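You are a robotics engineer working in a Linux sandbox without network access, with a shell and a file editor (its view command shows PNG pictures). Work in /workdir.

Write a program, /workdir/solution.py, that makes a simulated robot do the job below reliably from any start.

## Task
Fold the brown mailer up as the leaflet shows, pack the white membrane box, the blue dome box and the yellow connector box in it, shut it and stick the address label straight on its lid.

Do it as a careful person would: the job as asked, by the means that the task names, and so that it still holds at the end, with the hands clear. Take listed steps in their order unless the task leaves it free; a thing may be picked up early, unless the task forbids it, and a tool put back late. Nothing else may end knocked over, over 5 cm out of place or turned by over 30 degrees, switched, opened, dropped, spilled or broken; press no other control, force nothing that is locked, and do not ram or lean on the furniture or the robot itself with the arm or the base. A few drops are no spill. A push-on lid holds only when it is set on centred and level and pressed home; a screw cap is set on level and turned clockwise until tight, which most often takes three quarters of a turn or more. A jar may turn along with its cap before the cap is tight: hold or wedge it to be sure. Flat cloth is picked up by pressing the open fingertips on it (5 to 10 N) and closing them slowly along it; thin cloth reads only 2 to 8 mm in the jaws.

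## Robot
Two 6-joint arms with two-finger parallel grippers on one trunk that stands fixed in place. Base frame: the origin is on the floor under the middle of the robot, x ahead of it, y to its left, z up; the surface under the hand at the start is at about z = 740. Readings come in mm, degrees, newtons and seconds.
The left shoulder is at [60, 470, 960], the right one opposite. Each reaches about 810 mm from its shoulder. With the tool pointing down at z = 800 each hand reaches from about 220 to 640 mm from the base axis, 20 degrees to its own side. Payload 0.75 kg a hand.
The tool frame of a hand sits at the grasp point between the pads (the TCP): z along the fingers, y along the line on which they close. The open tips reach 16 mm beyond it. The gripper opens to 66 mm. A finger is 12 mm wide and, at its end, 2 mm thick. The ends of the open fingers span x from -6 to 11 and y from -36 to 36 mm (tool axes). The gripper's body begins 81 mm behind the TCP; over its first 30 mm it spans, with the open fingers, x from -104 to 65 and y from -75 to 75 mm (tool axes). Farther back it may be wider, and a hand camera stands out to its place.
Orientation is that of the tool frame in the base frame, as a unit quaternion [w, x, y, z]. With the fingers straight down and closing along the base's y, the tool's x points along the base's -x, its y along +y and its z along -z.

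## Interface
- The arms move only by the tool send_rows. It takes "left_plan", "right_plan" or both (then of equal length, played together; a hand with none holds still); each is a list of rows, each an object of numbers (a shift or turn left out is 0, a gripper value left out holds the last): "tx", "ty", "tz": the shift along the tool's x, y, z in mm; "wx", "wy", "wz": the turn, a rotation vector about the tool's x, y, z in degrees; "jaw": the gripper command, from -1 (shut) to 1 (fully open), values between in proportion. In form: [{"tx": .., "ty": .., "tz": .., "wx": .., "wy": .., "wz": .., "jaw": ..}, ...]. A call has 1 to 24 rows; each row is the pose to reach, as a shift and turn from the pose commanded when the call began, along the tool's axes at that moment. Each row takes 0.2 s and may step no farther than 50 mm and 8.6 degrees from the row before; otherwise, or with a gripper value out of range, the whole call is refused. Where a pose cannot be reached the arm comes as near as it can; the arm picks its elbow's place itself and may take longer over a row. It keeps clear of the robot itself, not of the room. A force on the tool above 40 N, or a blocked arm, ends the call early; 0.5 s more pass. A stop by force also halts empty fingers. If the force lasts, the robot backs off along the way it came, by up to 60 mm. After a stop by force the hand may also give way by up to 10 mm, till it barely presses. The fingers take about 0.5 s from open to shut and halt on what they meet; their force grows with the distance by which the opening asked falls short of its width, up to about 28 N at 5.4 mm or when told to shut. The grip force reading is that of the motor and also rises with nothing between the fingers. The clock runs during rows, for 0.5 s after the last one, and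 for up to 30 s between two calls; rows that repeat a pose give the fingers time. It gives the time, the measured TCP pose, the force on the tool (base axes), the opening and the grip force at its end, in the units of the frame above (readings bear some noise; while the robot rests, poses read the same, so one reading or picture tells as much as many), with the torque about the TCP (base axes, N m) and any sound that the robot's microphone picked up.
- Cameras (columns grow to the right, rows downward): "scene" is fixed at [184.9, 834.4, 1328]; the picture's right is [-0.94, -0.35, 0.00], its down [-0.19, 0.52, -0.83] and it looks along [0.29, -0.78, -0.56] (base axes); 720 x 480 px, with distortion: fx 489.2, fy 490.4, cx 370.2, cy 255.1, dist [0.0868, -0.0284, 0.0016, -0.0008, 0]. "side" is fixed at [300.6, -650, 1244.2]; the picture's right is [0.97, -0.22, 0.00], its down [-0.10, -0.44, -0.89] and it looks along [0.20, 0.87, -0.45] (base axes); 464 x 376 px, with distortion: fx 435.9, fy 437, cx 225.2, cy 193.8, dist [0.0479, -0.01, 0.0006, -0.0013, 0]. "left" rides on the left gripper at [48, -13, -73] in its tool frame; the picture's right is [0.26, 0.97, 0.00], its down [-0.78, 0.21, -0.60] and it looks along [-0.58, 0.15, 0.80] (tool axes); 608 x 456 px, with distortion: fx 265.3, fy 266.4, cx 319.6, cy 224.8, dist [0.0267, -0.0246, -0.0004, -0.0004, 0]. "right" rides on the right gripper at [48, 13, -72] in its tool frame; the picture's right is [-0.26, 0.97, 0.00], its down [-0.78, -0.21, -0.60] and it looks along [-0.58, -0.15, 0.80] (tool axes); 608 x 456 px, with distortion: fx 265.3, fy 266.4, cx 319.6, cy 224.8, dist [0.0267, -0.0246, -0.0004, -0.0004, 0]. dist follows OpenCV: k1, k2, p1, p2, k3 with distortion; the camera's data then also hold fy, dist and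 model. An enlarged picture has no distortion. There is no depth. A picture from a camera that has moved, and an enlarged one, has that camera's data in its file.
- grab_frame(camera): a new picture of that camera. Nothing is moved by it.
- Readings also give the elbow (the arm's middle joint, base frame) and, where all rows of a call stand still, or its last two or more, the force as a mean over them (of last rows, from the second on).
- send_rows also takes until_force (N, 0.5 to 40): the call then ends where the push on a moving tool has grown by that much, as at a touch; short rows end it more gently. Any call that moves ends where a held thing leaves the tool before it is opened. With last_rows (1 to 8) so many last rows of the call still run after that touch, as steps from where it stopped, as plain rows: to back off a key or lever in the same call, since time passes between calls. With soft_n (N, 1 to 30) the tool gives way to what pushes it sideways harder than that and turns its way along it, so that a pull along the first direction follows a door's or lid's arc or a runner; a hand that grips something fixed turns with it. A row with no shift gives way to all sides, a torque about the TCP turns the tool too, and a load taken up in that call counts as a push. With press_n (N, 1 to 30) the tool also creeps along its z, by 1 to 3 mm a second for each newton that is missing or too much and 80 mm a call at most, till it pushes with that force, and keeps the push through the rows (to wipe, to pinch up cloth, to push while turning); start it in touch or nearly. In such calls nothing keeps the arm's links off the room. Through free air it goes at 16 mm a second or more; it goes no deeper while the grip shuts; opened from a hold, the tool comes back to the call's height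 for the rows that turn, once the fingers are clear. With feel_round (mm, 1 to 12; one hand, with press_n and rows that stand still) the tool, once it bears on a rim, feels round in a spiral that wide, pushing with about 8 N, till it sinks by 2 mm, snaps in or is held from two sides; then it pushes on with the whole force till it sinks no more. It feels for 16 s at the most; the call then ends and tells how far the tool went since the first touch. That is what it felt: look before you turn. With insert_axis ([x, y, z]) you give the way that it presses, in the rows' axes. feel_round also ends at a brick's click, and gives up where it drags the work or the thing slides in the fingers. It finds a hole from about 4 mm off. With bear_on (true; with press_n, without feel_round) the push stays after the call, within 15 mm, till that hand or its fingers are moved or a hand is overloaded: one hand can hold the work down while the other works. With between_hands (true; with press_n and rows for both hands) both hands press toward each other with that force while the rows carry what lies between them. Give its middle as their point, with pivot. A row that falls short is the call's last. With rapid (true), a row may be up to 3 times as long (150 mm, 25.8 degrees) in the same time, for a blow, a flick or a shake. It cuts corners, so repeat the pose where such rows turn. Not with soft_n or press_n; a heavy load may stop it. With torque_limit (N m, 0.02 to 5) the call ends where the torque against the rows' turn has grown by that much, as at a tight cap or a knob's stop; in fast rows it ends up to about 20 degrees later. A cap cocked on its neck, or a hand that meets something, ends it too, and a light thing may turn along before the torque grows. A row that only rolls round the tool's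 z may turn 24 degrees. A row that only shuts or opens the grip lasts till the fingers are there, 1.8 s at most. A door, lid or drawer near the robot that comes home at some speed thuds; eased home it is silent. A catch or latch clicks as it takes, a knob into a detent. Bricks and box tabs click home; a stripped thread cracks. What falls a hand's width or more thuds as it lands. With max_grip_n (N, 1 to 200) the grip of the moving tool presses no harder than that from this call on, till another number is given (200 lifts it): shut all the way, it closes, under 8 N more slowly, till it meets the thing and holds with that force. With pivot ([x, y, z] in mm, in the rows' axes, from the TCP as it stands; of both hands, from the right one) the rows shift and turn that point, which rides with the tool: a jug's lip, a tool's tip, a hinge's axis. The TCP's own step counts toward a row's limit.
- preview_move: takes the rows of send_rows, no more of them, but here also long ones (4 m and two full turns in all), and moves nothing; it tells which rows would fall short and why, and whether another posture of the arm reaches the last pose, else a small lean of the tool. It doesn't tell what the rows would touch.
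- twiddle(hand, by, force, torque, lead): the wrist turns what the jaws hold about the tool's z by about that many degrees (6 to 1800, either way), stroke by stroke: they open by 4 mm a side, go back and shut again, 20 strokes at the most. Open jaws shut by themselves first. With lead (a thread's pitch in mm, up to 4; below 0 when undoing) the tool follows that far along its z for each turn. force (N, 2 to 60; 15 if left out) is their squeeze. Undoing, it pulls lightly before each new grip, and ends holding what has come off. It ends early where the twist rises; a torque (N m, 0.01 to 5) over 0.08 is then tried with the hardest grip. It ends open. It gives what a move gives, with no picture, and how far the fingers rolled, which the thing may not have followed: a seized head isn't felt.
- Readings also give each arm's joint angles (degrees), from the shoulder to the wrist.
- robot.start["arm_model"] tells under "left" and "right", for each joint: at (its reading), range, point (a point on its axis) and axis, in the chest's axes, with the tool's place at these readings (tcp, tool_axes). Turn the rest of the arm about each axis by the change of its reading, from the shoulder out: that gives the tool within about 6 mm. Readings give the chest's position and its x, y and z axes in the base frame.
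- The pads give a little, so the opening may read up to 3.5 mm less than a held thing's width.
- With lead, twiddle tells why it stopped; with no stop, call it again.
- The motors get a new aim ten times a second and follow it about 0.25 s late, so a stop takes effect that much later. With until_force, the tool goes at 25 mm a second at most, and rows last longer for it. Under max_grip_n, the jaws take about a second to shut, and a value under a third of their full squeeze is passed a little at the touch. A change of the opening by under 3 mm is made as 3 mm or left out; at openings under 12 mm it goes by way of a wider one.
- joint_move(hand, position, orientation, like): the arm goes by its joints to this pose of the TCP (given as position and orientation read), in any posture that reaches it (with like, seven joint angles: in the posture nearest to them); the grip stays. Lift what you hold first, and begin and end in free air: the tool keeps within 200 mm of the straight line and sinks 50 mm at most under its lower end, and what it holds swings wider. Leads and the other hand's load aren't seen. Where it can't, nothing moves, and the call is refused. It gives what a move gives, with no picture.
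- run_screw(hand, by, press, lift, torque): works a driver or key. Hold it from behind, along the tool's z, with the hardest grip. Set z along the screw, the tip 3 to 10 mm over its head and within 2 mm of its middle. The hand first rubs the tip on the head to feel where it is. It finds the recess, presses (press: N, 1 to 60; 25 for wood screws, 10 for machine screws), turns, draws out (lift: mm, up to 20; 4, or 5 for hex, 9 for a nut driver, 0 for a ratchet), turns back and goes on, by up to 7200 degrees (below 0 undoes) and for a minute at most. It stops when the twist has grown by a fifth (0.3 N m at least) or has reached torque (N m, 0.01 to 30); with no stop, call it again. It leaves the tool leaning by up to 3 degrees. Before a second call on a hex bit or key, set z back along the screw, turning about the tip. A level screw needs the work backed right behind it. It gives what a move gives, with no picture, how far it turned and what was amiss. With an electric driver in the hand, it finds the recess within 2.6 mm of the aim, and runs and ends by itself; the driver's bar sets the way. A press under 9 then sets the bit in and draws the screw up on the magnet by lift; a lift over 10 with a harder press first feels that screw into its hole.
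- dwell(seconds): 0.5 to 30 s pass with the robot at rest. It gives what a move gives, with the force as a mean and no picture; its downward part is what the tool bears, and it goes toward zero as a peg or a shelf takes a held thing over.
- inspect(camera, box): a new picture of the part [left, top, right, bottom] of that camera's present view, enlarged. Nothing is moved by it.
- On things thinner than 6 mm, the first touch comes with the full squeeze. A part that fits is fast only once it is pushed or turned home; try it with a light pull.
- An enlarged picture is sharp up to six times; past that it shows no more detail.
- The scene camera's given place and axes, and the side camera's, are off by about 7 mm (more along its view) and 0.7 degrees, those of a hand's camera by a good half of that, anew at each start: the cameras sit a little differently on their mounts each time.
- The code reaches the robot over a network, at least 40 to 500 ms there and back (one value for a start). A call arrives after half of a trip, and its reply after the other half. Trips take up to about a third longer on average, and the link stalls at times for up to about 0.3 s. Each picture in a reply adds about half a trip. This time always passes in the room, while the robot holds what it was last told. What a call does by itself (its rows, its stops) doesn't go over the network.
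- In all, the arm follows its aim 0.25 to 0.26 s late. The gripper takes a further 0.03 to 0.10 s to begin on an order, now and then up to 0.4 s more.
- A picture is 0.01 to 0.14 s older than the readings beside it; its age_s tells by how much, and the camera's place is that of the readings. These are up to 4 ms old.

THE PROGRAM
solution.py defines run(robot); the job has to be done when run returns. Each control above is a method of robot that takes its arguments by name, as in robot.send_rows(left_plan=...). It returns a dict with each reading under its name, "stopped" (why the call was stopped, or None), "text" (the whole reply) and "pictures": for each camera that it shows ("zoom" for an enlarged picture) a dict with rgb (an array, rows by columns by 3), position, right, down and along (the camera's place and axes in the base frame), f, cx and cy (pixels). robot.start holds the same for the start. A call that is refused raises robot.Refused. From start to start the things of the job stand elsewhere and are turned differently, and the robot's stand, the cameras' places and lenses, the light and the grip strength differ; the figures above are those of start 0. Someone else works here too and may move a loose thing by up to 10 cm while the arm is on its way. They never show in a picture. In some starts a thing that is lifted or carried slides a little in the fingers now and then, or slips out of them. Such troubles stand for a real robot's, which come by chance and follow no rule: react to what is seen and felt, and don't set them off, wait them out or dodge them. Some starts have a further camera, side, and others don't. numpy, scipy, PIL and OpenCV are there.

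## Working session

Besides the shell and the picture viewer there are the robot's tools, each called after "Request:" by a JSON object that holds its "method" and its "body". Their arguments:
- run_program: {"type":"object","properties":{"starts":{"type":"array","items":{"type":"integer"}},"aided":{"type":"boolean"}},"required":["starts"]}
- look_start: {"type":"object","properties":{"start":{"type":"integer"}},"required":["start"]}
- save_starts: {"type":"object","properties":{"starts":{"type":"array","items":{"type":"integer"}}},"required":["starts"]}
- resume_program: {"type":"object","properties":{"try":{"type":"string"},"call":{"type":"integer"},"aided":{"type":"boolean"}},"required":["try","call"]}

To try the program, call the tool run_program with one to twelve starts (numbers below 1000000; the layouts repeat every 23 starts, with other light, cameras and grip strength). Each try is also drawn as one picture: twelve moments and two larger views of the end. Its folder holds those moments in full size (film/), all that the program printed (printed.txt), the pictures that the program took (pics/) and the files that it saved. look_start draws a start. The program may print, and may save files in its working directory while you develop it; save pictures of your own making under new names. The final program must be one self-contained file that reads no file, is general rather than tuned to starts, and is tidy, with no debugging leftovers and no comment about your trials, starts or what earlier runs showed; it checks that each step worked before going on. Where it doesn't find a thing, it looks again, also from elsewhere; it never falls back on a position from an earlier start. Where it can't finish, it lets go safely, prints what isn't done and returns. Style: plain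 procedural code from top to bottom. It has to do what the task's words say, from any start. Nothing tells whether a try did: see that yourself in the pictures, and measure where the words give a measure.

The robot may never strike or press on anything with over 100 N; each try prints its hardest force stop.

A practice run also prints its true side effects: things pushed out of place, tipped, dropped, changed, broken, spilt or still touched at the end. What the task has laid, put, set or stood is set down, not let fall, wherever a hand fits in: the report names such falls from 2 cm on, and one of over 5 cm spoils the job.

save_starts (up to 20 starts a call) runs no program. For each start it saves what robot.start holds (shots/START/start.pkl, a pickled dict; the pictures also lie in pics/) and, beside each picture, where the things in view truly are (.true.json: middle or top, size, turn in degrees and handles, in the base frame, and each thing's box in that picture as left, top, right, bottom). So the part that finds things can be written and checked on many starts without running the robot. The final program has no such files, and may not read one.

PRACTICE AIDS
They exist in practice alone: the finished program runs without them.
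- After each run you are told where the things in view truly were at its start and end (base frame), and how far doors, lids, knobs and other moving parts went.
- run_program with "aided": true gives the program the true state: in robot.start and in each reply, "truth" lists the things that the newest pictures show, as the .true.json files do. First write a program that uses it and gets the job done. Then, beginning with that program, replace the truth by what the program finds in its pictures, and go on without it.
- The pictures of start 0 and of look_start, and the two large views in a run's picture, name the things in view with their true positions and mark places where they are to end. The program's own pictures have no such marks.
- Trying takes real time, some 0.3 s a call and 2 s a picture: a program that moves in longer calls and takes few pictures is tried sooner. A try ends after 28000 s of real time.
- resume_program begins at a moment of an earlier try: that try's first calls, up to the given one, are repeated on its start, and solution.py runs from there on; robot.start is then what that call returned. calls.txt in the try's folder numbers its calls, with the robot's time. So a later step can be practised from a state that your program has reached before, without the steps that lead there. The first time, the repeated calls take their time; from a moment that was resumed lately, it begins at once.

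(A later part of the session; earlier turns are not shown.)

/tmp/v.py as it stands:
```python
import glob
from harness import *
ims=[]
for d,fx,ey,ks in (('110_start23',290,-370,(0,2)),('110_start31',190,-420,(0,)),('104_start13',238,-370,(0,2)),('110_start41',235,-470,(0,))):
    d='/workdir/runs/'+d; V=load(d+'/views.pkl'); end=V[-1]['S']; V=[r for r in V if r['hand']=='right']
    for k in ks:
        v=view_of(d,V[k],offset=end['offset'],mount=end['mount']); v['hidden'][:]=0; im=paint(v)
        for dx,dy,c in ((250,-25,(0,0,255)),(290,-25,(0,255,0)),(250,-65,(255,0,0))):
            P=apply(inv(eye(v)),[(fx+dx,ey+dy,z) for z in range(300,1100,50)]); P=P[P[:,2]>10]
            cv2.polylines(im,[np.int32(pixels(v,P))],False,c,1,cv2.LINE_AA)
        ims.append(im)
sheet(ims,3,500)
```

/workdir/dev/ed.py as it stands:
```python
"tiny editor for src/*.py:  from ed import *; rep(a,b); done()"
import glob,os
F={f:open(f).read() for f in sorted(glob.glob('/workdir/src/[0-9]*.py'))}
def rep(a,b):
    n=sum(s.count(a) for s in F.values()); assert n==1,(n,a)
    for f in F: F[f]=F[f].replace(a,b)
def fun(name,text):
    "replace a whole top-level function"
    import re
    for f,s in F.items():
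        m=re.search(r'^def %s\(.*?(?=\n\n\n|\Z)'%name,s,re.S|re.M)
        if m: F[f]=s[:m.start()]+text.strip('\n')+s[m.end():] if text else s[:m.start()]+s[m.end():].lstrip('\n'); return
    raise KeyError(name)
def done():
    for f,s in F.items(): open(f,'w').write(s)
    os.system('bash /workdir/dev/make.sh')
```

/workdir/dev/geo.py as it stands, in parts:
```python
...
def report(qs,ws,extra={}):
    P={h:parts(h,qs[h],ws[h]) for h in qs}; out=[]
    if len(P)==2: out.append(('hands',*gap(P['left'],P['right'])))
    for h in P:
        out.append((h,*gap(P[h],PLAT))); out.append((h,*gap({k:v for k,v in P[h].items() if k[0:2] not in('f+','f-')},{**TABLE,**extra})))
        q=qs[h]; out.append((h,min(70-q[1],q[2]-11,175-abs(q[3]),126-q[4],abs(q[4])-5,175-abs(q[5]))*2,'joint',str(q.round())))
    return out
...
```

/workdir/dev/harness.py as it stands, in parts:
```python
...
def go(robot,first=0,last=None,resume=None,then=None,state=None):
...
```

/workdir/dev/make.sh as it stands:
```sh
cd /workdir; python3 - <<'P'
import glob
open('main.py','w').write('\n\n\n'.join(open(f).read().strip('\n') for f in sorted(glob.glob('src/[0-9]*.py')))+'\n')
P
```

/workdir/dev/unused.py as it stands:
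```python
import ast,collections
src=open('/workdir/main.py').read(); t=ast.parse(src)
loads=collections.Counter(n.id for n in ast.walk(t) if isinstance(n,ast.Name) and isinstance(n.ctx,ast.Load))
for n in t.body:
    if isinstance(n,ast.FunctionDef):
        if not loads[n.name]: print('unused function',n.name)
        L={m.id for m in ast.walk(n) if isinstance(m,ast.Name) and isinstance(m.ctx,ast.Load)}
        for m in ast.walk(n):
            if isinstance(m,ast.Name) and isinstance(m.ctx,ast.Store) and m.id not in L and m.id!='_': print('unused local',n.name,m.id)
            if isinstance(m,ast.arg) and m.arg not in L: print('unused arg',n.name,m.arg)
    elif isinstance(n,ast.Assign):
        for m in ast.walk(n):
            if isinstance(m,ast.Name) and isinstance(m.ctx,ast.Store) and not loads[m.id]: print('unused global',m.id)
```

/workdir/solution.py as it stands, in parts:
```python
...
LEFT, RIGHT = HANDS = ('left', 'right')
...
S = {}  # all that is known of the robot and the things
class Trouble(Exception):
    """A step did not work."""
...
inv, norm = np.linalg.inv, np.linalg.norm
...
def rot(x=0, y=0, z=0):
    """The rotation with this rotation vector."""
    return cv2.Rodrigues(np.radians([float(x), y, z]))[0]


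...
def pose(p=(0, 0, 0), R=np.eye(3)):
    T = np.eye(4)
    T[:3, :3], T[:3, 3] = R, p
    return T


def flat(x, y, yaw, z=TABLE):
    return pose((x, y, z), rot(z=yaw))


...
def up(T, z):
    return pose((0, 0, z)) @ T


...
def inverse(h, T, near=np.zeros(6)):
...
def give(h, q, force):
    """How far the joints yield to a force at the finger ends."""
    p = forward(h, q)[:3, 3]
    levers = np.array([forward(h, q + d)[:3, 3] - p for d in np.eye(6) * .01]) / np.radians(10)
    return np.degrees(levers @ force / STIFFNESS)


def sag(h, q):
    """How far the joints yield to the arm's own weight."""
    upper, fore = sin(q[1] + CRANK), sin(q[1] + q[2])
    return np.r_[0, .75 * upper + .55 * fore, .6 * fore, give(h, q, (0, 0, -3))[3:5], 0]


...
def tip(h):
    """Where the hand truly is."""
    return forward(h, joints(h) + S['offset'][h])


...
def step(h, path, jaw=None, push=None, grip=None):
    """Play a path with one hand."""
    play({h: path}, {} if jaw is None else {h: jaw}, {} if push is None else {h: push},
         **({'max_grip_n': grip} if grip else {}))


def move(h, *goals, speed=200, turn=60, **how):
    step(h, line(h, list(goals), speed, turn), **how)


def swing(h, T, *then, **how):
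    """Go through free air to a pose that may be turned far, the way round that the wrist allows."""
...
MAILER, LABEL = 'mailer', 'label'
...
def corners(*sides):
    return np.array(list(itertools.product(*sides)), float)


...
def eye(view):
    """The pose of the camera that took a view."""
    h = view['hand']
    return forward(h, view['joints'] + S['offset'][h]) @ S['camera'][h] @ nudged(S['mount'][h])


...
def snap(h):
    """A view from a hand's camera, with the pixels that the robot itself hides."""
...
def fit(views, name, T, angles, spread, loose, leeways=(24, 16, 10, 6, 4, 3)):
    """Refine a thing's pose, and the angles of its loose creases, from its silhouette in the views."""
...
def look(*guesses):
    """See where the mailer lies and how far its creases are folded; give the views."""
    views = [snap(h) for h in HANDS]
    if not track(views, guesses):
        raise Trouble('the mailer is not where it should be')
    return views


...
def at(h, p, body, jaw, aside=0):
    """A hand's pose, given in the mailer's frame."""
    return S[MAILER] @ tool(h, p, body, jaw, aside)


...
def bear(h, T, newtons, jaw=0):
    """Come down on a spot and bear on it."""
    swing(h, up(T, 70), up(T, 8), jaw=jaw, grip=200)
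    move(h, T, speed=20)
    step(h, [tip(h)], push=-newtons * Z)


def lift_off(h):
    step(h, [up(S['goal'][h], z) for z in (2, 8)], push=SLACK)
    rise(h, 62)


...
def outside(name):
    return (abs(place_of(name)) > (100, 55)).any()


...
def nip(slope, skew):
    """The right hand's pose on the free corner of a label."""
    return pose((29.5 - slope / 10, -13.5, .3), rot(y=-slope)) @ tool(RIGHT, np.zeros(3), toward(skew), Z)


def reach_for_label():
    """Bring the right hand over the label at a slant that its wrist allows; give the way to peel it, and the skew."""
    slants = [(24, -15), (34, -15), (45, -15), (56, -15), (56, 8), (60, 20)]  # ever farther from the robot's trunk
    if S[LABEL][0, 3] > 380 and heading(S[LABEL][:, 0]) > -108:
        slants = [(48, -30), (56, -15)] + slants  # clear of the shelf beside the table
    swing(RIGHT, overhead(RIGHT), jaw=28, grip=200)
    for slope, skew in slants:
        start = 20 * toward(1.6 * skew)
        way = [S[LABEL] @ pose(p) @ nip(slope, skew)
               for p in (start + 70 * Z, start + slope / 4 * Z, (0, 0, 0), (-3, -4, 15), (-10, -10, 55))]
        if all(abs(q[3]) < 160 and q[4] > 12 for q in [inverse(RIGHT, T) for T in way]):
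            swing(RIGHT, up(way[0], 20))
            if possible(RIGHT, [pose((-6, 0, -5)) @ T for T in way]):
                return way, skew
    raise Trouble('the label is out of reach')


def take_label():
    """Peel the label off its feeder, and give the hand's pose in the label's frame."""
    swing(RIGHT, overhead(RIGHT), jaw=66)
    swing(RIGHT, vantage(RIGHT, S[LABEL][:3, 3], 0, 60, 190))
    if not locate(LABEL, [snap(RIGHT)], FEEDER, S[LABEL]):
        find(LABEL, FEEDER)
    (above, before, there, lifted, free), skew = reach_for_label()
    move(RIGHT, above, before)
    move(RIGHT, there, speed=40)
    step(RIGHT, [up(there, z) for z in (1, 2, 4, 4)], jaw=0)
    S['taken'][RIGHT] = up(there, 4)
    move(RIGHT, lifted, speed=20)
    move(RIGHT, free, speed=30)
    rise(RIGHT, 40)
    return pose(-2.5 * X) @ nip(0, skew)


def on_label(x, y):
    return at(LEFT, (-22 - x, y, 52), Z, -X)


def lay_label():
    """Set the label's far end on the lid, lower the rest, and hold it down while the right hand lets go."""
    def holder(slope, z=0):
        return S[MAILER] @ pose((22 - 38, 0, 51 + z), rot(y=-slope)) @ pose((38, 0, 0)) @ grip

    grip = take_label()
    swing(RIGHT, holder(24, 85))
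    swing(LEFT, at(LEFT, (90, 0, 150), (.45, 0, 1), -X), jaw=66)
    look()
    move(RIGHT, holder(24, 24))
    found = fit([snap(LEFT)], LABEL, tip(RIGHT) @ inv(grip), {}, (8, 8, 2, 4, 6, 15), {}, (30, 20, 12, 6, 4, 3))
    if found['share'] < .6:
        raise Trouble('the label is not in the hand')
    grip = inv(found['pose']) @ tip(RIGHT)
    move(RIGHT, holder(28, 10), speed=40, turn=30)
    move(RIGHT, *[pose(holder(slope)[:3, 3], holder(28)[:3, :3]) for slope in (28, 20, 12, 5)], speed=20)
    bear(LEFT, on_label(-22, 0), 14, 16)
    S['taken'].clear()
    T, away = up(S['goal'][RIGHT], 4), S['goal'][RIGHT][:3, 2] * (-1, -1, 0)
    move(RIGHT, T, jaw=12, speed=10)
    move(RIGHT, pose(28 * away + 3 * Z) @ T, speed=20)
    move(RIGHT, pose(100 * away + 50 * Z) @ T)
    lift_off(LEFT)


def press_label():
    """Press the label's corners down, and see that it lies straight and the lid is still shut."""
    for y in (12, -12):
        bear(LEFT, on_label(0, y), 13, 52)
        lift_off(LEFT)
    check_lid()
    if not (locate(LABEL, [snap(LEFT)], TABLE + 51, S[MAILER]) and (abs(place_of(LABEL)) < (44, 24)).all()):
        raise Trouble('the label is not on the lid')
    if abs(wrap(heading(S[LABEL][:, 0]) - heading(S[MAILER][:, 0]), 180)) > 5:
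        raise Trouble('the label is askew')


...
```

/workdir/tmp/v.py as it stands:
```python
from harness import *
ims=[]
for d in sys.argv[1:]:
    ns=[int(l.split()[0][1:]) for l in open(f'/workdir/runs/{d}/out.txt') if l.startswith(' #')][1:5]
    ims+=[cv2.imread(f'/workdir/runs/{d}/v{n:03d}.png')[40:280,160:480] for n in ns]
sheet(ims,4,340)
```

View /workdir/tmp/a.png

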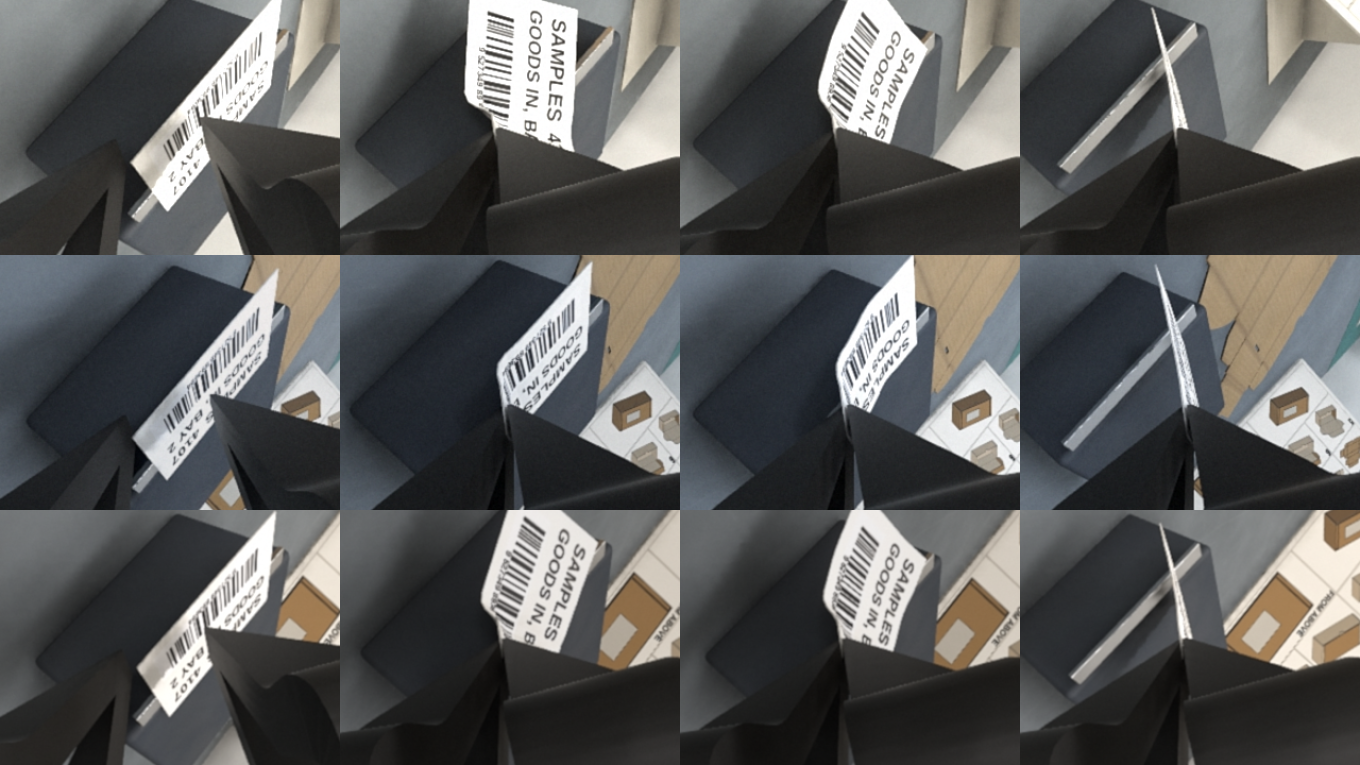

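```bash
cd /workdir; cat > tmp/e.py <<'E'
from ed import *
rep('''    """Bring the right hand over the label at a slant that its wrist allows; give the way to peel it, and the skew."""''','''    """Bring the right hand over the label at a slant that its wrist allows; give the way to peel it, and the slant."""''')
rep("(0, 0, 0), (-3, -4, 15), (-10, -10, 55))]","(0, 0, 0), (-3, -4, 22), (-10, -10, 55))]")
rep("                return way, skew\n","                return way, slope, skew\n")
rep("    (above, before, there, lifted, free), skew = reach_for_label()","    (above, before, there, lifted, free), slope, skew = reach_for_label()")
rep('''    step(RIGHT, [up(there, z) for z in (1, 2, 4, 4)], jaw=0)
    S['taken'][RIGHT] = up(there, 4)
''','''    step(RIGHT, [up(there, z) for z in (1, 2, slope / 7, slope / 5)], jaw=0)  # its bend has to clear the feeder
    S['taken'][RIGHT] = S['goal'][RIGHT]
''')
fun('on_label','''def grip_seen(grip):
    """The right hand's pose in the label's frame, as the left camera shows it."""
    view = snap(LEFT)
    fits = [fit([view], LABEL, tip(RIGHT) @ inv(grip) @ pose(shift), {}, (8, 8, 2, 4, 6, 15), {}, (30, 20, 12, 6, 4, 3))
            for shift in corners((0, -14, 14), (0, -12, 12), (0,))]
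    found = max(fits, key=lambda found: min(found['share'], .9))
    if found['share'] < .6:
        raise Trouble('the label is not in the hand')
    return inv(found['pose']) @ tip(RIGHT)
''')
fun('lay_label','''def lay_label():
    """Set the label's far end on the lid, lower the rest, and hold it down while the right hand lets go."""
    def holder(slope, z=0):
        return S[MAILER] @ pose((22 - 38, 0, 51 + z), rot(y=-slope)) @ pose((38, 0, 0)) @ grip

    if not outside(LABEL):
        return
    grip, slope = take_label(), 24
    swing(RIGHT, holder(slope, 85))
    swing(LEFT, at(LEFT, (90, 0, 150), (.45, 0, 1), -X), jaw=66)
    look()
    move(RIGHT, holder(slope, 24))
    for z in (14, 8):
        grip = grip_seen(grip)
        slope = np.clip(28 + np.degrees(grip[2, 2]), 10, 28)
        move(RIGHT, holder(slope, z), speed=40, turn=30)
    move(RIGHT, *[pose(holder(k)[:3, 3], holder(slope)[:3, :3]) for k in np.linspace(slope, 5, 4)], speed=20)
    bear(LEFT, at(LEFT, (0, 0, 52), (.4, 0, 1), -X), 14)
    S.update({LABEL: S[MAILER] @ pose((22, 0, 51))}, holder=LEFT, taken={})
    T, away = up(S['goal'][RIGHT], 4), S['goal'][RIGHT][:3, 2] * (-1, -1, 0)
    move(RIGHT, T, jaw=12, speed=10)
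    move(RIGHT, pose(40 * away + 3 * Z) @ T, speed=20)
    move(RIGHT, pose(100 * away + 50 * Z) @ T)
    lift_off(LEFT)
''')
rep("        bear(LEFT, on_label(0, y), 13, 52)","        bear(LEFT, at(LEFT, (-22, y, 52), Z, -X), 13, 52)")
done()
E
dev/py /workdir/tmp/e.py; cat > tmp/t3.py <<'E'
from harness import *
import geo
S.update(offset={h:np.zeros(6) for h in HANDS}); S[MAILER]=flat(368,102,-79)
def holder(slope,z=0): return S[MAILER] @ pose((22 - 38, 0, 51 + z), rot(y=-slope)) @ pose((38, 0, 0)) @ grip
for skew,D in [(s,np.eye(4)) for s in (-50,-30,-15,8,20,40)]+[(-30,pose((25,13,3),rot(11,19,-16))),(-15,pose((25,13,3),rot(11,19,-16))),(-30,pose((-5,-8,3),rot(-11,-8,16)))]:
    grip=inv(D)@pose(-2.5*X)@nip(0,skew); slope=np.clip(28 + np.degrees(grip[2, 2]), 10, 28)
    T=pose(holder(5)[:3,3],holder(slope)[:3,:3])
    qL=inverse(LEFT,at(LEFT, (0, 0, 52), (.4, 0, 1), -X)); qL=qL-sag(LEFT,qL)+give(LEFT,qL,-14*Z); qR=inverse(RIGHT,up(T,4)); qR-=sag(RIGHT,qR)
    print(skew,round(slope),qR,[(a,round(b),c) for a,b,c,d in geo.report({LEFT:qL,RIGHT:qR},{LEFT:0,RIGHT:12}) if b<60])
E
dev/py /workdir/tmp/t3.py; cp dev/labeltest.py solution.py
```

```text
-50 28 [  65.4   44.5  104.7 -155.4   44.9 -124.7] [('hands', 31, 'f-1'), ('left', 53, 'joint'), ('right', 25, 'wrist'), ('right', 25, 'rail'), ('right', 39, 'joint')]
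-30 28 [ 55.4  41.5 104.1 159.5  34.4 -92.8] [('hands', 32, 'f-1'), ('left', 53, 'joint'), ('right', 37, 'rail'), ('right', 31, 'joint')]
-15 28 [ 48.8  43.1  97.1 119.3  36.3 -60.3] [('hands', 37, 'f-1'), ('left', 53, 'joint'), ('right', 43, 'rail'), ('right', 54, 'joint')]
8 28 [ 42.6  52.0  76.0  80.4  56.3 -26.7] [('hands', 36, 'f-1'), ('left', 53, 'joint'), ('right', 47, 'rail'), ('right', 36, 'joint')]
20 28 [ 41.1  60.5  58.7  70.7  70.9 -15.4] [('hands', 33, 'f-1'), ('left', 53, 'joint'), ('right', 44, 'rail'), ('right', 19, 'joint')]
40 28 [40.9 85.0 10.6 67.3 99.9  6.7] [('hands', 37, 'rail'), ('left', 53, 'joint'), ('right', 37, 'rail'), ('right', -30, 'joint')]
-30 10 [ 51.3  42.4  93.7 108.3  31.5 -40.7] [('hands', 23, 'f-1'), ('left', 53, 'joint'), ('right', 56, 'rail'), ('right', 53, 'joint')]
-15 10 [ 46.4  48.4  81.5  84.9  47.4 -20.9] [('hands', 23, 'f-1'), ('left', 53, 'joint'), ('right', 52, 'rail'), ('right', 43, 'joint')]
-30 28 [  60.8   51.3  105.2 -175.1   61.0 -115.4] [('hands', 34, 'f-1'), ('left', 53, 'joint'), ('right', 38, 'wrist'), ('right', -2, 'rail'), ('right', 0, 'joint')]
```

Request:
{"method": "run_program", "body": {"starts": [72,2001,2016], "aided": true}}

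```text
start 72: the program ran to its end; ended at 89 s after 66 calls; force stops 0; side effects: pk label is still touched; picture: runs/119_start72/film.png
truly, at the start (base frame, mm): brown mailer middle [324.0, 47.0, 741.0], turned -99.0 degrees; white membrane box middle [504.0, 283.0, 748.0], turned 157.0 degrees; brown mailer inside top [328.0, 47.0, 743.0], turned -99.0 degrees; blue dome box middle [519.0, 430.0, 748.0], turned -121.0 degrees; yellow connector box middle [435.0, 376.0, 748.0], turned -102.0 degrees; address label middle [513.0, -253.0, 815.0], turned -101.0 degrees; brown mailer right outer wall middle [305.0, -69.0, 741.0], turned to -0.0 degrees (shut 90.0, open 0.0); brown mailer right wall top middle [301.0, -97.0, 741.0], turned to 0.0 degrees (shut 90.0, open 0.0); brown mailer right front ear middle [236.0, -50.0, 741.0], turned to -0.0 degrees (shut 90.0, open 0.0); brown mailer right inner wall middle [297.0, -123.0, 741.0], turned to 0.0 degrees (shut 90.0, open 0.0); brown mailer right back ear middle [377.0, -73.0, 741.0], turned to 0.0 degrees (shut 90.0, open 0.0); brown mailer front wall middle [253.0, 59.0, 741.0], turned to 0.0 degrees (shut 90.0, open 0.0); brown mailer back wall middle [397.0, 36.0, 741.0], turned to -0.0 degrees (shut 90.0, open 0.0); brown mailer right lid wing middle [452.0, -74.0, 741.0], turned to 0.0 degrees (shut 90.0, open 0.0); brown mailer left inner wall middle [352.0, 218.0, 741.0], turned to 0.0 degrees (shut 90.0, open 0.0); brown mailer lid middle [467.0, 24.0, 741.0], turned to -0.0 degrees (shut 90.0, open 0.0)
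truly, at the end (base frame, mm): brown mailer middle [324.0, 47.0, 741.0], turned -99.0 degrees; white membrane box middle [504.0, 283.0, 748.0], turned 157.0 degrees; brown mailer inside top [328.0, 47.0, 743.0], turned -99.0 degrees; blue dome box middle [519.0, 430.0, 748.0], turned -121.0 degrees; yellow connector box middle [435.0, 376.0, 748.0], turned -102.0 degrees; address label middle [380.0, 80.0, 829.0], turned -86.0 degrees; brown mailer back wall middle [397.0, 36.0, 741.0], turned to -0.0 degrees (shut 90.0, open 0.0); brown mailer lid middle [467.0, 24.0, 741.0], turned to -0.0 degrees (shut 90.0, open 0.0); brown mailer right back ear middle [377.0, -73.0, 741.0], turned to 0.0 degrees (shut 90.0, open 0.0); brown mailer front wall middle [253.0, 59.0, 741.0], turned to 0.0 degrees (shut 90.0, open 0.0); brown mailer left back ear middle [413.0, 145.0, 741.0], turned to 0.0 degrees (shut 90.0, open 0.0); brown mailer left wall top middle [348.0, 191.0, 741.0], turned to 0.0 degrees (shut 90.0, open 0.0); brown mailer right outer wall middle [305.0, -69.0, 741.0], turned to -0.0 degrees (shut 90.0, open 0.0); brown mailer left inner wall middle [352.0, 218.0, 741.0], turned to 0.0 degrees (shut 90.0, open 0.0); brown mailer left outer wall middle [343.0, 164.0, 741.0], turned to -0.0 degrees (shut 90.0, open 0.0); brown mailer right lid wing middle [452.0, -74.0, 741.0], turned to 0.0 degrees (shut 90.0, open 0.0)
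truly, parts that move: brown mailer right outer wall turns from 90 (shut) to 0 (open) degrees: -0 at the start, -0 to -0 on the way, -0 at the end; brown mailer right wall top turns from 90 (shut) to 0 (open) degrees: 0 at the start, 0 to 0 on the way, 0 at the end; brown mailer right front ear turns from 90 (shut) to 0 (open) degrees: -0 at the start, -0 to -0 on the way, -0 at the end; brown mailer right inner wall turns from 90 (shut) to 0 (open) degrees: 0 at the start, 0 to 0 on the way, 0 at the end; brown mailer right back ear turns from 90 (shut) to 0 (open) degrees: 0 at the start, 0 to 0 on the way, 0 at the end; brown mailer front wall turns from 90 (shut) to 0 (open) degrees: 0 at the start, 0 to 0 on the way, 0 at the end; brown mailer back wall turns from 90 (shut) to 0 (open) degrees: -0 at the start, -0 to -0 on the way, -0 at the end; brown mailer right lid wing turns from 90 (shut) to 0 (open) degrees: 0 at the start, 0 to 0 on the way, 0 at the end

start 2001: the program ran to its end; ended at 84 s after 66 calls; force stops 0; side effects: pk label is still touched; picture: runs/119_start2001/film.png
truly, at the start (base frame, mm): brown mailer middle [393.0, 148.0, 741.0], turned -76.0 degrees; white membrane box middle [458.0, 446.0, 748.0], turned -32.0 degrees; brown mailer inside top [397.0, 149.0, 743.0], turned -76.0 degrees; blue dome box middle [581.0, 359.0, 748.0], turned 99.0 degrees; yellow connector box middle [654.0, 327.0, 748.0], turned 177.0 degrees; address label middle [510.0, -199.0, 815.0], turned -97.0 degrees; brown mailer right front ear middle [350.0, 23.0, 741.0], turned to -0.0 degrees (shut 90.0, open 0.0); brown mailer front wall middle [323.0, 130.0, 741.0], turned to 0.0 degrees (shut 90.0, open 0.0); brown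 mailer right outer wall middle [421.0, 33.0, 741.0], turned to -0.0 degrees (shut 90.0, open 0.0); brown mailer right wall top middle [428.0, 6.0, 741.0], turned to 0.0 degrees (shut 90.0, open 0.0); brown mailer right inner wall middle [435.0, -20.0, 741.0], turned to 0.0 degrees (shut 90.0, open 0.0); brown mailer left inner wall middle [352.0, 316.0, 741.0], turned to 0.0 degrees (shut 90.0, open 0.0); brown mailer left wall top middle [358.0, 289.0, 741.0], turned to 0.0 degrees (shut 90.0, open 0.0); brown mailer left back ear middle [436.0, 272.0, 741.0], turned to 0.0 degrees (shut 90.0, open 0.0); brown mailer left outer wall middle [365.0, 262.0, 741.0], turned to -0.0 degrees (shut 90.0, open 0.0); brown mailer left lid wing middle [510.0, 279.0, 741.0], turned to 0.0 degrees (shut 90.0, open 0.0)
truly, at the end (base frame, mm): brown mailer middle [393.0, 148.0, 741.0], turned -76.0 degrees; white membrane box middle [458.0, 446.0, 748.0], turned -32.0 degrees; brown mailer inside top [397.0, 149.0, 743.0], turned -76.0 degrees; blue dome box middle [581.0, 359.0, 748.0], turned 99.0 degrees; yellow connector box middle [654.0, 327.0, 748.0], turned 177.0 degrees; address label middle [364.0, 82.0, 825.0], turned -79.0 degrees; brown mailer right front ear middle [350.0, 23.0, 741.0], turned to -0.0 degrees (shut 90.0, open 0.0); brown mailer right outer wall middle [421.0, 33.0, 741.0], turned to -0.0 degrees (shut 90.0, open 0.0); brown mailer right wall top middle [428.0, 6.0, 741.0], turned to 0.0 degrees (shut 90.0, open 0.0); brown mailer front wall middle [323.0, 130.0, 741.0], turned to 0.0 degrees (shut 90.0, open 0.0); brown mailer right inner wall middle [435.0, -20.0, 741.0], turned to 0.0 degrees (shut 90.0, open 0.0); brown mailer right back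 ear middle [489.0, 57.0, 741.0], turned to 0.0 degrees (shut 90.0, open 0.0); brown mailer left front ear middle [297.0, 238.0, 741.0], turned to -0.0 degrees (shut 90.0, open 0.0); brown mailer left outer wall middle [365.0, 262.0, 741.0], turned to -0.0 degrees (shut 90.0, open 0.0); brown mailer left wall top middle [358.0, 289.0, 741.0], turned to 0.0 degrees (shut 90.0, open 0.0); brown mailer back wall middle [464.0, 165.0, 741.0], turned to -0.0 degrees (shut 90.0, open 0.0)
truly, parts that move: brown mailer right front ear turns from 90 (shut) to 0 (open) degrees: -0 at the start, -0 to -0 on the way, -0 at the end; brown mailer front wall turns from 90 (shut) to 0 (open) degrees: 0 at the start, 0 to 0 on the way, 0 at the end; brown mailer right outer wall turns from 90 (shut) to 0 (open) degrees: -0 at the start, -0 to -0 on the way, -0 at the end; brown mailer right wall top turns from 90 (shut) to 0 (open) degrees: 0 at the start, 0 to 0 on the way, 0 at the end; brown mailer right inner wall turns from 90 (shut) to 0 (open) degrees: 0 at the start, 0 to 0 on the way, 0 at the end; brown mailer left inner wall turns from 90 (shut) to 0 (open) degrees: 0 at the start, 0 to 0 on the way, 0 at the end; brown mailer left wall top turns from 90 (shut) to 0 (open) degrees: 0 at the start, 0 to 0 on the way, 0 at the end; brown mailer left back ear turns from 90 (shut) to 0 (open) degrees: 0 at the start, 0 to 0 on the way, 0 at the end

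start 2016: the program ran to its end; ended at 76 s after 68 calls; force stops 0; side effects: pk label is still touched; picture: runs/119_start2016/film.png
truly, at the start (base frame, mm): brown mailer middle [420.0, 46.0, 741.0], turned -19.0 degrees; white membrane box middle [610.0, 255.0, 748.0], turned -54.0 degrees; brown mailer inside top [421.0, 49.0, 743.0], turned -19.0 degrees; blue dome box middle [304.0, 238.0, 748.0], turned -105.0 degrees; yellow connector box middle [470.0, 370.0, 748.0], turned 154.0 degrees; address label middle [297.0, -247.0, 815.0], turned -121.0 degrees; brown mailer tuck flap middle [488.0, 246.0, 741.0], turned to -0.0 degrees (shut 90.0, open 0.0); brown mailer left lid wing middle [373.0, 215.0, 741.0], turned to 0.0 degrees (shut 90.0, open 0.0); brown mailer lid middle [466.0, 182.0, 741.0], turned to -0.0 degrees (shut 90.0, open 0.0); brown mailer left front ear middle [292.0, 13.0, 741.0], turned to -0.0 degrees (shut 90.0, open 0.0); brown mailer front wall middle [397.0, -23.0, 741.0], turned to 0.0 degrees (shut 90.0, open 0.0); brown mailer left back ear middle [338.0, 149.0, 741.0], turned to 0.0 degrees (shut 90.0, open 0.0); brown mailer left outer wall middle [308.0, 84.0, 741.0], turned to -0.0 degrees (shut 90.0, open 0.0); brown mailer back wall middle [444.0, 115.0, 741.0], turned to -0.0 degrees (shut 90.0, open 0.0); brown mailer left wall top middle [282.0, 92.0, 741.0], turned to -0.0 degrees (shut 90.0, open 0.0); brown mailer right lid wing middle [561.0, 151.0, 741.0], turned to 0.0 degrees (shut 90.0, open 0.0)
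truly, at the end (base frame, mm): brown mailer middle [420.0, 46.0, 741.0], turned -19.0 degrees; white membrane box middle [610.0, 255.0, 748.0], turned -54.0 degrees; brown mailer inside top [421.0, 49.0, 743.0], turned -19.0 degrees; blue dome box middle [304.0, 238.0, 748.0], turned -105.0 degrees; yellow connector box middle [470.0, 370.0, 748.0], turned 154.0 degrees; address label middle [374.0, 82.0, 832.0], turned -82.0 degrees; brown mailer front wall middle [397.0, -23.0, 741.0], turned to 0.0 degrees (shut 90.0, open 0.0); brown mailer left outer wall middle [308.0, 84.0, 741.0], turned to -0.0 degrees (shut 90.0, open 0.0); brown mailer left front ear middle [292.0, 13.0, 741.0], turned to -0.0 degrees (shut 90.0, open 0.0); brown mailer back wall middle [444.0, 115.0, 741.0], turned to -0.0 degrees (shut 90.0, open 0.0); brown mailer left wall top middle [282.0, 92.0, 741.0], turned to -0.0 degrees (shut 90.0, open 0.0); brown mailer left back ear middle [338.0, 149.0, 741.0], turned to 0.0 degrees (shut 90.0, open 0.0); brown mailer left lid wing middle [373.0, 215.0, 741.0], turned to 0.0 degrees (shut 90.0, open 0.0); brown mailer left inner wall middle [256.0, 101.0, 741.0], turned to -0.0 degrees (shut 90.0, open 0.0); brown mailer lid middle [466.0, 182.0, 741.0], turned to -0.0 degrees (shut 90.0, open 0.0); brown mailer right outer wall middle [532.0, 8.0, 741.0], turned to -0.0 degrees (shut 90.0, open 0.0)
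truly, parts that move: brown mailer tuck flap turns from 90 (shut) to 0 (open) degrees: -0 at the start, -0 to -0 on the way, -0 at the end; brown mailer left lid wing turns from 90 (shut) to 0 (open) degrees: 0 at the start, 0 to 0 on the way, 0 at the end; brown mailer lid turns from 90 (shut) to 0 (open) degrees: -0 at the start, -0 to -0 on the way, -0 at the end; brown mailer left front ear turns from 90 (shut) to 0 (open) degrees: -0 at the start, -0 to -0 on the way, -0 at the end; brown mailer front wall turns from 90 (shut) to 0 (open) degrees: 0 at the start, 0 to 0 on the way, 0 at the end; brown mailer left back ear turns from 90 (shut) to 0 (open) degrees: 0 at the start, 0 to 0 on the way, 0 at the end; brown mailer left outer wall turns from 90 (shut) to 0 (open) degrees: -0 at the start, -0 to -0 on the way, -0 at the end; brown mailer back wall turns from 90 (shut) to 0 (open) degrees: -0 at the start, -0 to -0 on the way, -0 at the end
```

```bash
cd /workdir; cp dev/main114.py solution.py; for d in runs/119_*; do echo $d; grep -E '^ #' $d/out.txt | sed -n 2,5p | sed 's/ #[0-9]* tip//' | tr '\n' '|'; echo; grep -E 'FIT|FAIL|TROUB' $d/out.txt | tr '\n' '|'; echo; done; dev/py /workdir/tmp/v.py 119_start72 119_start2001
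```

```text
runs/119_start2001
 25,-14,-1 w28.3 F -2,-1,2 label -2,-8,0,0,0| 23,-14,9 w0.1 F 1,-0,-4 label -4,-13,10,8,7| 23,-18,20 w0.1 F 3,2,-3 label -3,-16,15,3,21| 15,-23,55 w0.1 F 0,0,-2 label -0,-18,35,0,52|
FIT 0.99 (0.99) 80 -1,-1,-3 turn -0,-3,-0 tip 28,-13,2|FIT 0.95 (0.94) 125 -1,-1,-1 turn -2,-5,-0 tip 28,-12,-1|
runs/119_start2016
 24,-12,-1 w27.5 F -2,-2,2 label 0,0,0,0,0| 22,-14,13 w0.3 F -1,0,-3 label -3,-2,12,-1,8| 20,-16,24 w0.3 F -0,0,-3 label -5,-3,18,-2,25| 13,-23,58 w0.3 F 0,0,-2 label -0,-8,37,-5,58|
FIT 0.99 (0.99) 69 3,0,-1 turn 2,-1,-2 tip 25,-13,1|FIT 0.80 (0.80) 78 2,0,0 turn -0,-1,-2 tip 25,-13,-0|
runs/119_start72
 25,-14,-2 w27.8 F -2,-1,2 label 4,3,0,-0,0| 24,-13,10 w0.0 F 0,-0,-2 label 1,3,10,4,11| 22,-18,21 w0.0 F 3,0,-2 label -0,-1,15,-2,22| 16,-23,55 w0.0 F -0,-0,-3 label 2,-3,35,-9,52|
FIT 0.99 (0.99) 71 1,3,0 turn 6,-1,-5 tip 27,-14,1|FIT 0.90 (0.89) 107 1,4,1 turn 4,-5,-5 tip 27,-15,-1|
```

View /workdir/tmp/a.png

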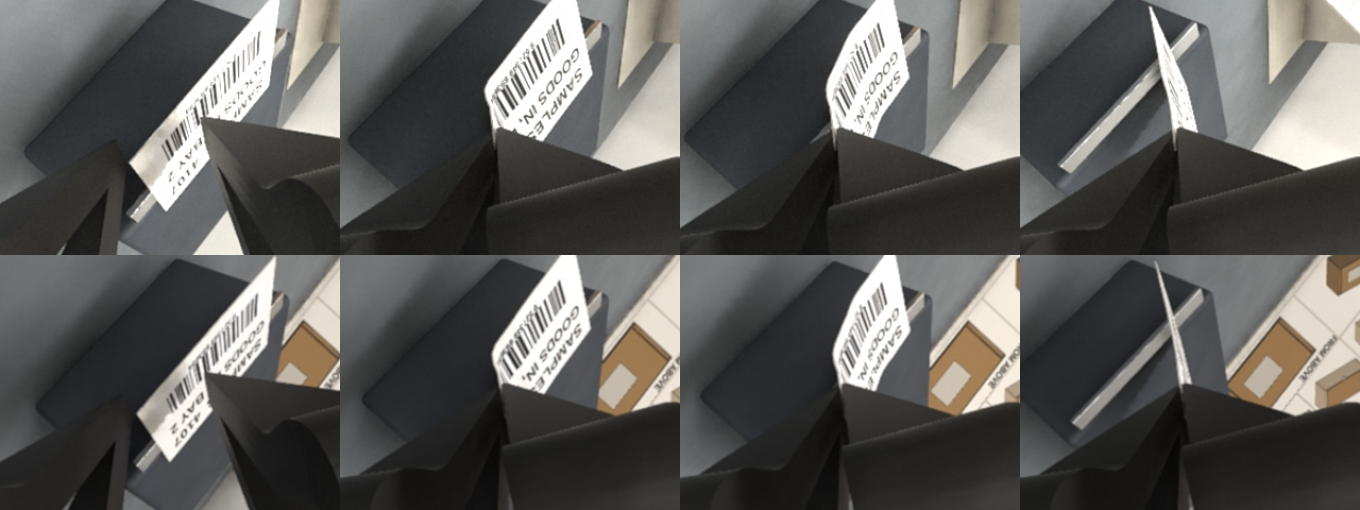

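```bash
cd /workdir; cat > tmp/e.py <<'E'
from ed import *
rep("(1, 2, slope / 7, slope / 5)","(1, 2, slope / 7, slope / 4)")
rep("np.clip(28 + np.degrees(grip[2, 2]), 10, 28)","np.clip(26 + np.degrees(grip[2, 2]), 10, 36)")
done()
E
dev/py /workdir/tmp/e.py; awk 'length>120' main.py; python3 dev/unused.py; sed -e 's/(WHITE,.4),(BLUE,.4),(YELLOW,.5)/(WHITE,.3),(BLUE,.3),(YELLOW,.3)/' -e 's/1300/1500/' runs/112_start46/solution.py > dev/drops.py; cp dev/drops.py solution.py
```

```text
unused function run
```

Request:
{"method": "run_program", "body": {"starts": [72,69,2013,2014,2015,2016,2017,2018,2020,2021,2022,2023], "aided": true}}

```text
start 72: the program ran to its end; ended at 1106 s after 684 calls; force stops 1, the hardest at 40 N; side effects: none; picture: runs/120_start72/film.png
truly, at the start (base frame, mm): brown mailer middle [324.0, 47.0, 741.0], turned -99.0 degrees; white membrane box middle [504.0, 283.0, 748.0], turned 157.0 degrees; brown mailer inside top [328.0, 47.0, 743.0], turned -99.0 degrees; blue dome box middle [519.0, 430.0, 748.0], turned -121.0 degrees; yellow connector box middle [435.0, 376.0, 748.0], turned -102.0 degrees; address label middle [513.0, -253.0, 815.0], turned -101.0 degrees; brown mailer right outer wall middle [305.0, -69.0, 741.0], turned to -0.0 degrees (shut 90.0, open 0.0); brown mailer right wall top middle [301.0, -97.0, 741.0], turned to 0.0 degrees (shut 90.0, open 0.0); brown mailer right front ear middle [236.0, -50.0, 741.0], turned to -0.0 degrees (shut 90.0, open 0.0); brown mailer right inner wall middle [297.0, -123.0, 741.0], turned to 0.0 degrees (shut 90.0, open 0.0); brown mailer right back ear middle [377.0, -73.0, 741.0], turned to 0.0 degrees (shut 90.0, open 0.0); brown mailer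 front wall middle [253.0, 59.0, 741.0], turned to 0.0 degrees (shut 90.0, open 0.0); brown mailer back wall middle [397.0, 36.0, 741.0], turned to -0.0 degrees (shut 90.0, open 0.0); brown mailer right lid wing middle [452.0, -74.0, 741.0], turned to 0.0 degrees (shut 90.0, open 0.0); brown mailer left inner wall middle [352.0, 218.0, 741.0], turned to 0.0 degrees (shut 90.0, open 0.0); brown mailer lid middle [467.0, 24.0, 741.0], turned to -0.0 degrees (shut 90.0, open 0.0)
truly, at the end (base frame, mm): brown mailer middle [366.0, 90.0, 741.0], turned -79.0 degrees; white membrane box middle [369.0, 99.0, 751.0], turned 103.0 degrees; brown mailer inside top [370.0, 91.0, 743.0], turned -79.0 degrees; blue dome box middle [375.0, 83.0, 767.0], turned -171.0 degrees; yellow connector box middle [364.0, 131.0, 767.0], turned -170.0 degrees; address label middle [372.0, 54.0, 790.0], turned -77.0 degrees; brown mailer left wall top middle [349.0, 179.0, 791.0], turned to 85.5 degrees (shut 90.0, open 0.0); brown mailer left outer wall middle [349.0, 182.0, 766.0], turned to 89.4 degrees (shut 90.0, open 0.0); brown mailer left lid wing middle [351.0, 170.0, 771.0], turned to 92.4 degrees (shut 90.0, open 0.0); brown mailer left inner wall middle [350.0, 175.0, 767.0], turned to 93.7 degrees (shut 90.0, open 0.0); brown mailer left back ear middle [376.0, 184.0, 764.0], turned to 89.4 degrees (shut 90.0, open 0.0); brown mailer left front ear middle [322.0, 174.0, 765.0], turned to 89.4 degrees (shut 90.0, open 0.0); brown mailer lid middle [366.0, 90.0, 788.0], turned to 91.5 degrees (shut 90.0, open 0.0); label feeder middle [573.0, -264.0, 777.0], turned -101.0 degrees; brown mailer back wall middle [413.0, 99.0, 766.0], turned to 91.3 degrees (shut 90.0, open 0.0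); brown mailer front wall middle [318.0, 81.0, 766.0], turned to 89.2 degrees (shut 90.0, open 0.0)
truly, parts that move: brown mailer right outer wall turns from 90 (shut) to 0 (open) degrees: -0 at the start, -5.3 to 90.5 on the way, 89.5 at the end; brown mailer right wall top turns from 90 (shut) to 0 (open) degrees: 0 at the start, -5.2 to 98 on the way, 79.6 at the end; brown mailer right front ear turns from 90 (shut) to 0 (open) degrees: -0 at the start, -0 to 149.3 on the way, 89.4 at the end; brown mailer right inner wall turns from 90 (shut) to 0 (open) degrees: 0 at the start, 0 to 111 on the way, 99.5 at the end; brown mailer right back ear turns from 90 (shut) to 0 (open) degrees: 0 at the start, -70.8 to 121.1 on the way, 89.4 at the end; brown mailer front wall turns from 90 (shut) to 0 (open) degrees: 0 at the start, 0 to 89.9 on the way, 89.2 at the end; brown mailer back wall turns from 90 (shut) to 0 (open) degrees: -0 at the start, -0.2 to 160.1 on the way, 91.3 at the end; brown mailer right lid wing turns from 90 (shut) to 0 (open) degrees: 0 at the start, 0 to 172 on the way, 92.2 at the end

start 69: the program ran to its end; ended at 871 s after 719 calls; force stops 1, the hardest at 40 N; side effects: none; picture: runs/120_start69/film.png
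truly, at the start (base frame, mm): brown mailer middle [393.0, 148.0, 741.0], turned -76.0 degrees; white membrane box middle [458.0, 446.0, 748.0], turned -32.0 degrees; brown mailer inside top [397.0, 149.0, 743.0], turned -76.0 degrees; blue dome box middle [581.0, 359.0, 748.0], turned 99.0 degrees; yellow connector box middle [654.0, 327.0, 748.0], turned 177.0 degrees; address label middle [510.0, -199.0, 815.0], turned -97.0 degrees; brown mailer right front ear middle [350.0, 23.0, 741.0], turned to -0.0 degrees (shut 90.0, open 0.0); brown mailer right wall top middle [428.0, 6.0, 741.0], turned to 0.0 degrees (shut 90.0, open 0.0); brown mailer right outer wall middle [421.0, 33.0, 741.0], turned to -0.0 degrees (shut 90.0, open 0.0); brown mailer right inner wall middle [435.0, -20.0, 741.0], turned to 0.0 degrees (shut 90.0, open 0.0); brown mailer front wall middle [323.0, 130.0, 741.0], turned to 0.0 degrees (shut 90.0, open 0.0); brown mailer right back ear middle [489.0, 57.0, 741.0], turned to 0.0 degrees (shut 90.0, open 0.0); brown mailer left inner wall middle [352.0, 316.0, 741.0], turned to 0.0 degrees (shut 90.0, open 0.0); brown mailer left wall top middle [358.0, 289.0, 741.0], turned to 0.0 degrees (shut 90.0, open 0.0); brown mailer left outer wall middle [365.0, 262.0, 741.0], turned to -0.0 degrees (shut 90.0, open 0.0); brown mailer back wall middle [464.0, 165.0, 741.0], turned to -0.0 degrees (shut 90.0, open 0.0)
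truly, at the end (base frame, mm): brown mailer middle [366.0, 102.0, 741.0], turned -79.0 degrees; white membrane box middle [368.0, 109.0, 751.0], turned -79.0 degrees; brown mailer inside top [370.0, 103.0, 743.0], turned -79.0 degrees; blue dome box middle [378.0, 95.0, 767.0], turned 10.0 degrees; yellow connector box middle [366.0, 143.0, 767.0], turned 11.0 degrees; address label middle [372.0, 79.0, 790.0], turned -79.0 degrees; brown mailer left wall top middle [349.0, 191.0, 791.0], turned to 81.0 degrees (shut 90.0, open 0.0); brown mailer left outer wall middle [349.0, 194.0, 766.0], turned to 89.5 degrees (shut 90.0, open 0.0); brown mailer left lid wing middle [352.0, 183.0, 771.0], turned to 91.4 degrees (shut 90.0, open 0.0); brown mailer left inner wall middle [350.0, 187.0, 768.0], turned to 98.0 degrees (shut 90.0, open 0.0); brown mailer left back ear middle [376.0, 196.0, 764.0], turned to 89.4 degrees (shut 90.0, open 0.0); brown mailer left front ear middle [322.0, 186.0, 765.0], turned to 89.4 degrees (shut 90.0, open 0.0); brown mailer lid middle [367.0, 102.0, 788.0], turned to 91.5 degrees (shut 90.0, open 0.0); brown mailer back wall middle [413.0, 111.0, 766.0], turned to 91.3 degrees (shut 90.0, open 0.0); brown mailer front wall middle [318.0, 93.0, 766.0], turned to 89.2 degrees (shut 90.0, open 0.0); brown mailer tuck flap middle [321.0, 94.0, 765.0], turned to 88.0 degrees (shut 90.0, open 0.0)
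truly, parts that move: brown mailer right front ear turns from 90 (shut) to 0 (open) degrees: -0 at the start, -0 to 153.2 on the way, 89.4 at the end; brown mailer right wall top turns from 90 (shut) to 0 (open) degrees: 0 at the start, -5.2 to 95 on the way, 88.9 at the end; brown mailer right outer wall turns from 90 (shut) to 0 (open) degrees: -0 at the start, -0.2 to 90.5 on the way, 89.4 at the end; brown mailer right inner wall turns from 90 (shut) to 0 (open) degrees: 0 at the start, 0 to 110.5 on the way, 90.3 at the end; brown mailer front wall turns from 90 (shut) to 0 (open) degrees: 0 at the start, 0 to 89.9 on the way, 89.2 at the end; brown mailer right back ear turns from 90 (shut) to 0 (open) degrees: 0 at the start, -69.8 to 161 on the way, 89.4 at the end; brown mailer left inner wall turns from 90 (shut) to 0 (open) degrees: 0 at the start, -0.1 to 109.5 on the way, 98 at the end; brown mailer left wall top turns from 90 (shut) to 0 (open) degrees: 0 at the start, -4.5 to 95.1 on the way, 81 at the end

start 2013: the program ran to its end; ended at 891 s after 702 calls; force stops 3, the hardest at 40 N; side effects: none; picture: runs/120_start2013/film.png
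truly, at the start (base frame, mm): brown mailer middle [395.0, 18.0, 741.0], turned -88.0 degrees; white membrane box middle [310.0, 208.0, 748.0], turned -102.0 degrees; brown mailer inside top [399.0, 18.0, 743.0], turned -88.0 degrees; blue dome box middle [494.0, 276.0, 748.0], turned -14.0 degrees; yellow connector box middle [623.0, 177.0, 748.0], turned -95.0 degrees; address label middle [299.0, -358.0, 815.0], turned -81.0 degrees; brown mailer right front ear middle [328.0, -96.0, 741.0], turned to -0.0 degrees (shut 90.0, open 0.0); brown mailer left inner wall middle [388.0, 191.0, 741.0], turned to 0.0 degrees (shut 90.0, open 0.0); brown mailer front wall middle [322.0, 15.0, 741.0], turned to 0.0 degrees (shut 90.0, open 0.0); brown mailer left wall top middle [389.0, 164.0, 741.0], turned to 0.0 degrees (shut 90.0, open 0.0); brown mailer left outer wall middle [390.0, 136.0, 741.0], turned to -0.0 degrees (shut 90.0, open 0.0); brown mailer right outer wall middle [400.0, -100.0, 741.0], turned to -0.0 degrees (shut 90.0, open 0.0); brown mailer left front ear middle [319.0, 125.0, 741.0], turned to -0.0 degrees (shut 90.0, open 0.0); brown mailer right wall top middle [401.0, -128.0, 741.0], turned to 0.0 degrees (shut 90.0, open 0.0); brown mailer right inner wall middle [402.0, -155.0, 741.0], turned to 0.0 degrees (shut 90.0, open 0.0); brown mailer left back ear middle [462.0, 131.0, 741.0], turned to 0.0 degrees (shut 90.0, open 0.0)
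truly, at the end (base frame, mm): brown mailer middle [365.0, 95.0, 741.0], turned -80.0 degrees; white membrane box middle [361.0, 115.0, 751.0], turned -79.0 degrees; brown mailer inside top [369.0, 96.0, 743.0], turned -80.0 degrees; blue dome box middle [373.0, 86.0, 767.0], turned -170.0 degrees; yellow connector box middle [360.0, 136.0, 767.0], turned -170.0 degrees; address label middle [368.0, 73.0, 790.0], turned -80.0 degrees; label feeder middle [359.0, -348.0, 777.0], turned -81.0 degrees; brown mailer left wall top middle [349.0, 184.0, 791.0], turned to 83.0 degrees (shut 90.0, open 0.0); brown mailer left outer wall middle [349.0, 187.0, 766.0], turned to 89.5 degrees (shut 90.0, open 0.0); brown mailer left lid wing middle [351.0, 175.0, 771.0], turned to 91.5 degrees (shut 90.0, open 0.0); brown mailer left inner wall middle [350.0, 180.0, 768.0], turned to 96.1 degrees (shut 90.0, open 0.0); brown mailer left back ear middle [376.0, 188.0, 764.0], turned to 89.4 degrees (shut 90.0, open 0.0); brown mailer left front ear middle [322.0, 179.0, 765.0], turned to 89.4 degrees (shut 90.0, open 0.0); brown mailer lid middle [366.0, 95.0, 788.0], turned to 91.5 degrees (shut 90.0, open 0.0); brown mailer back wall middle [412.0, 103.0, 766.0], turned to 91.3 degrees (shut 90.0, open 0.0); brown mailer front wall middle [317.0, 86.0, 766.0], turned to 89.2 degrees (shut 90.0, open 0.0)
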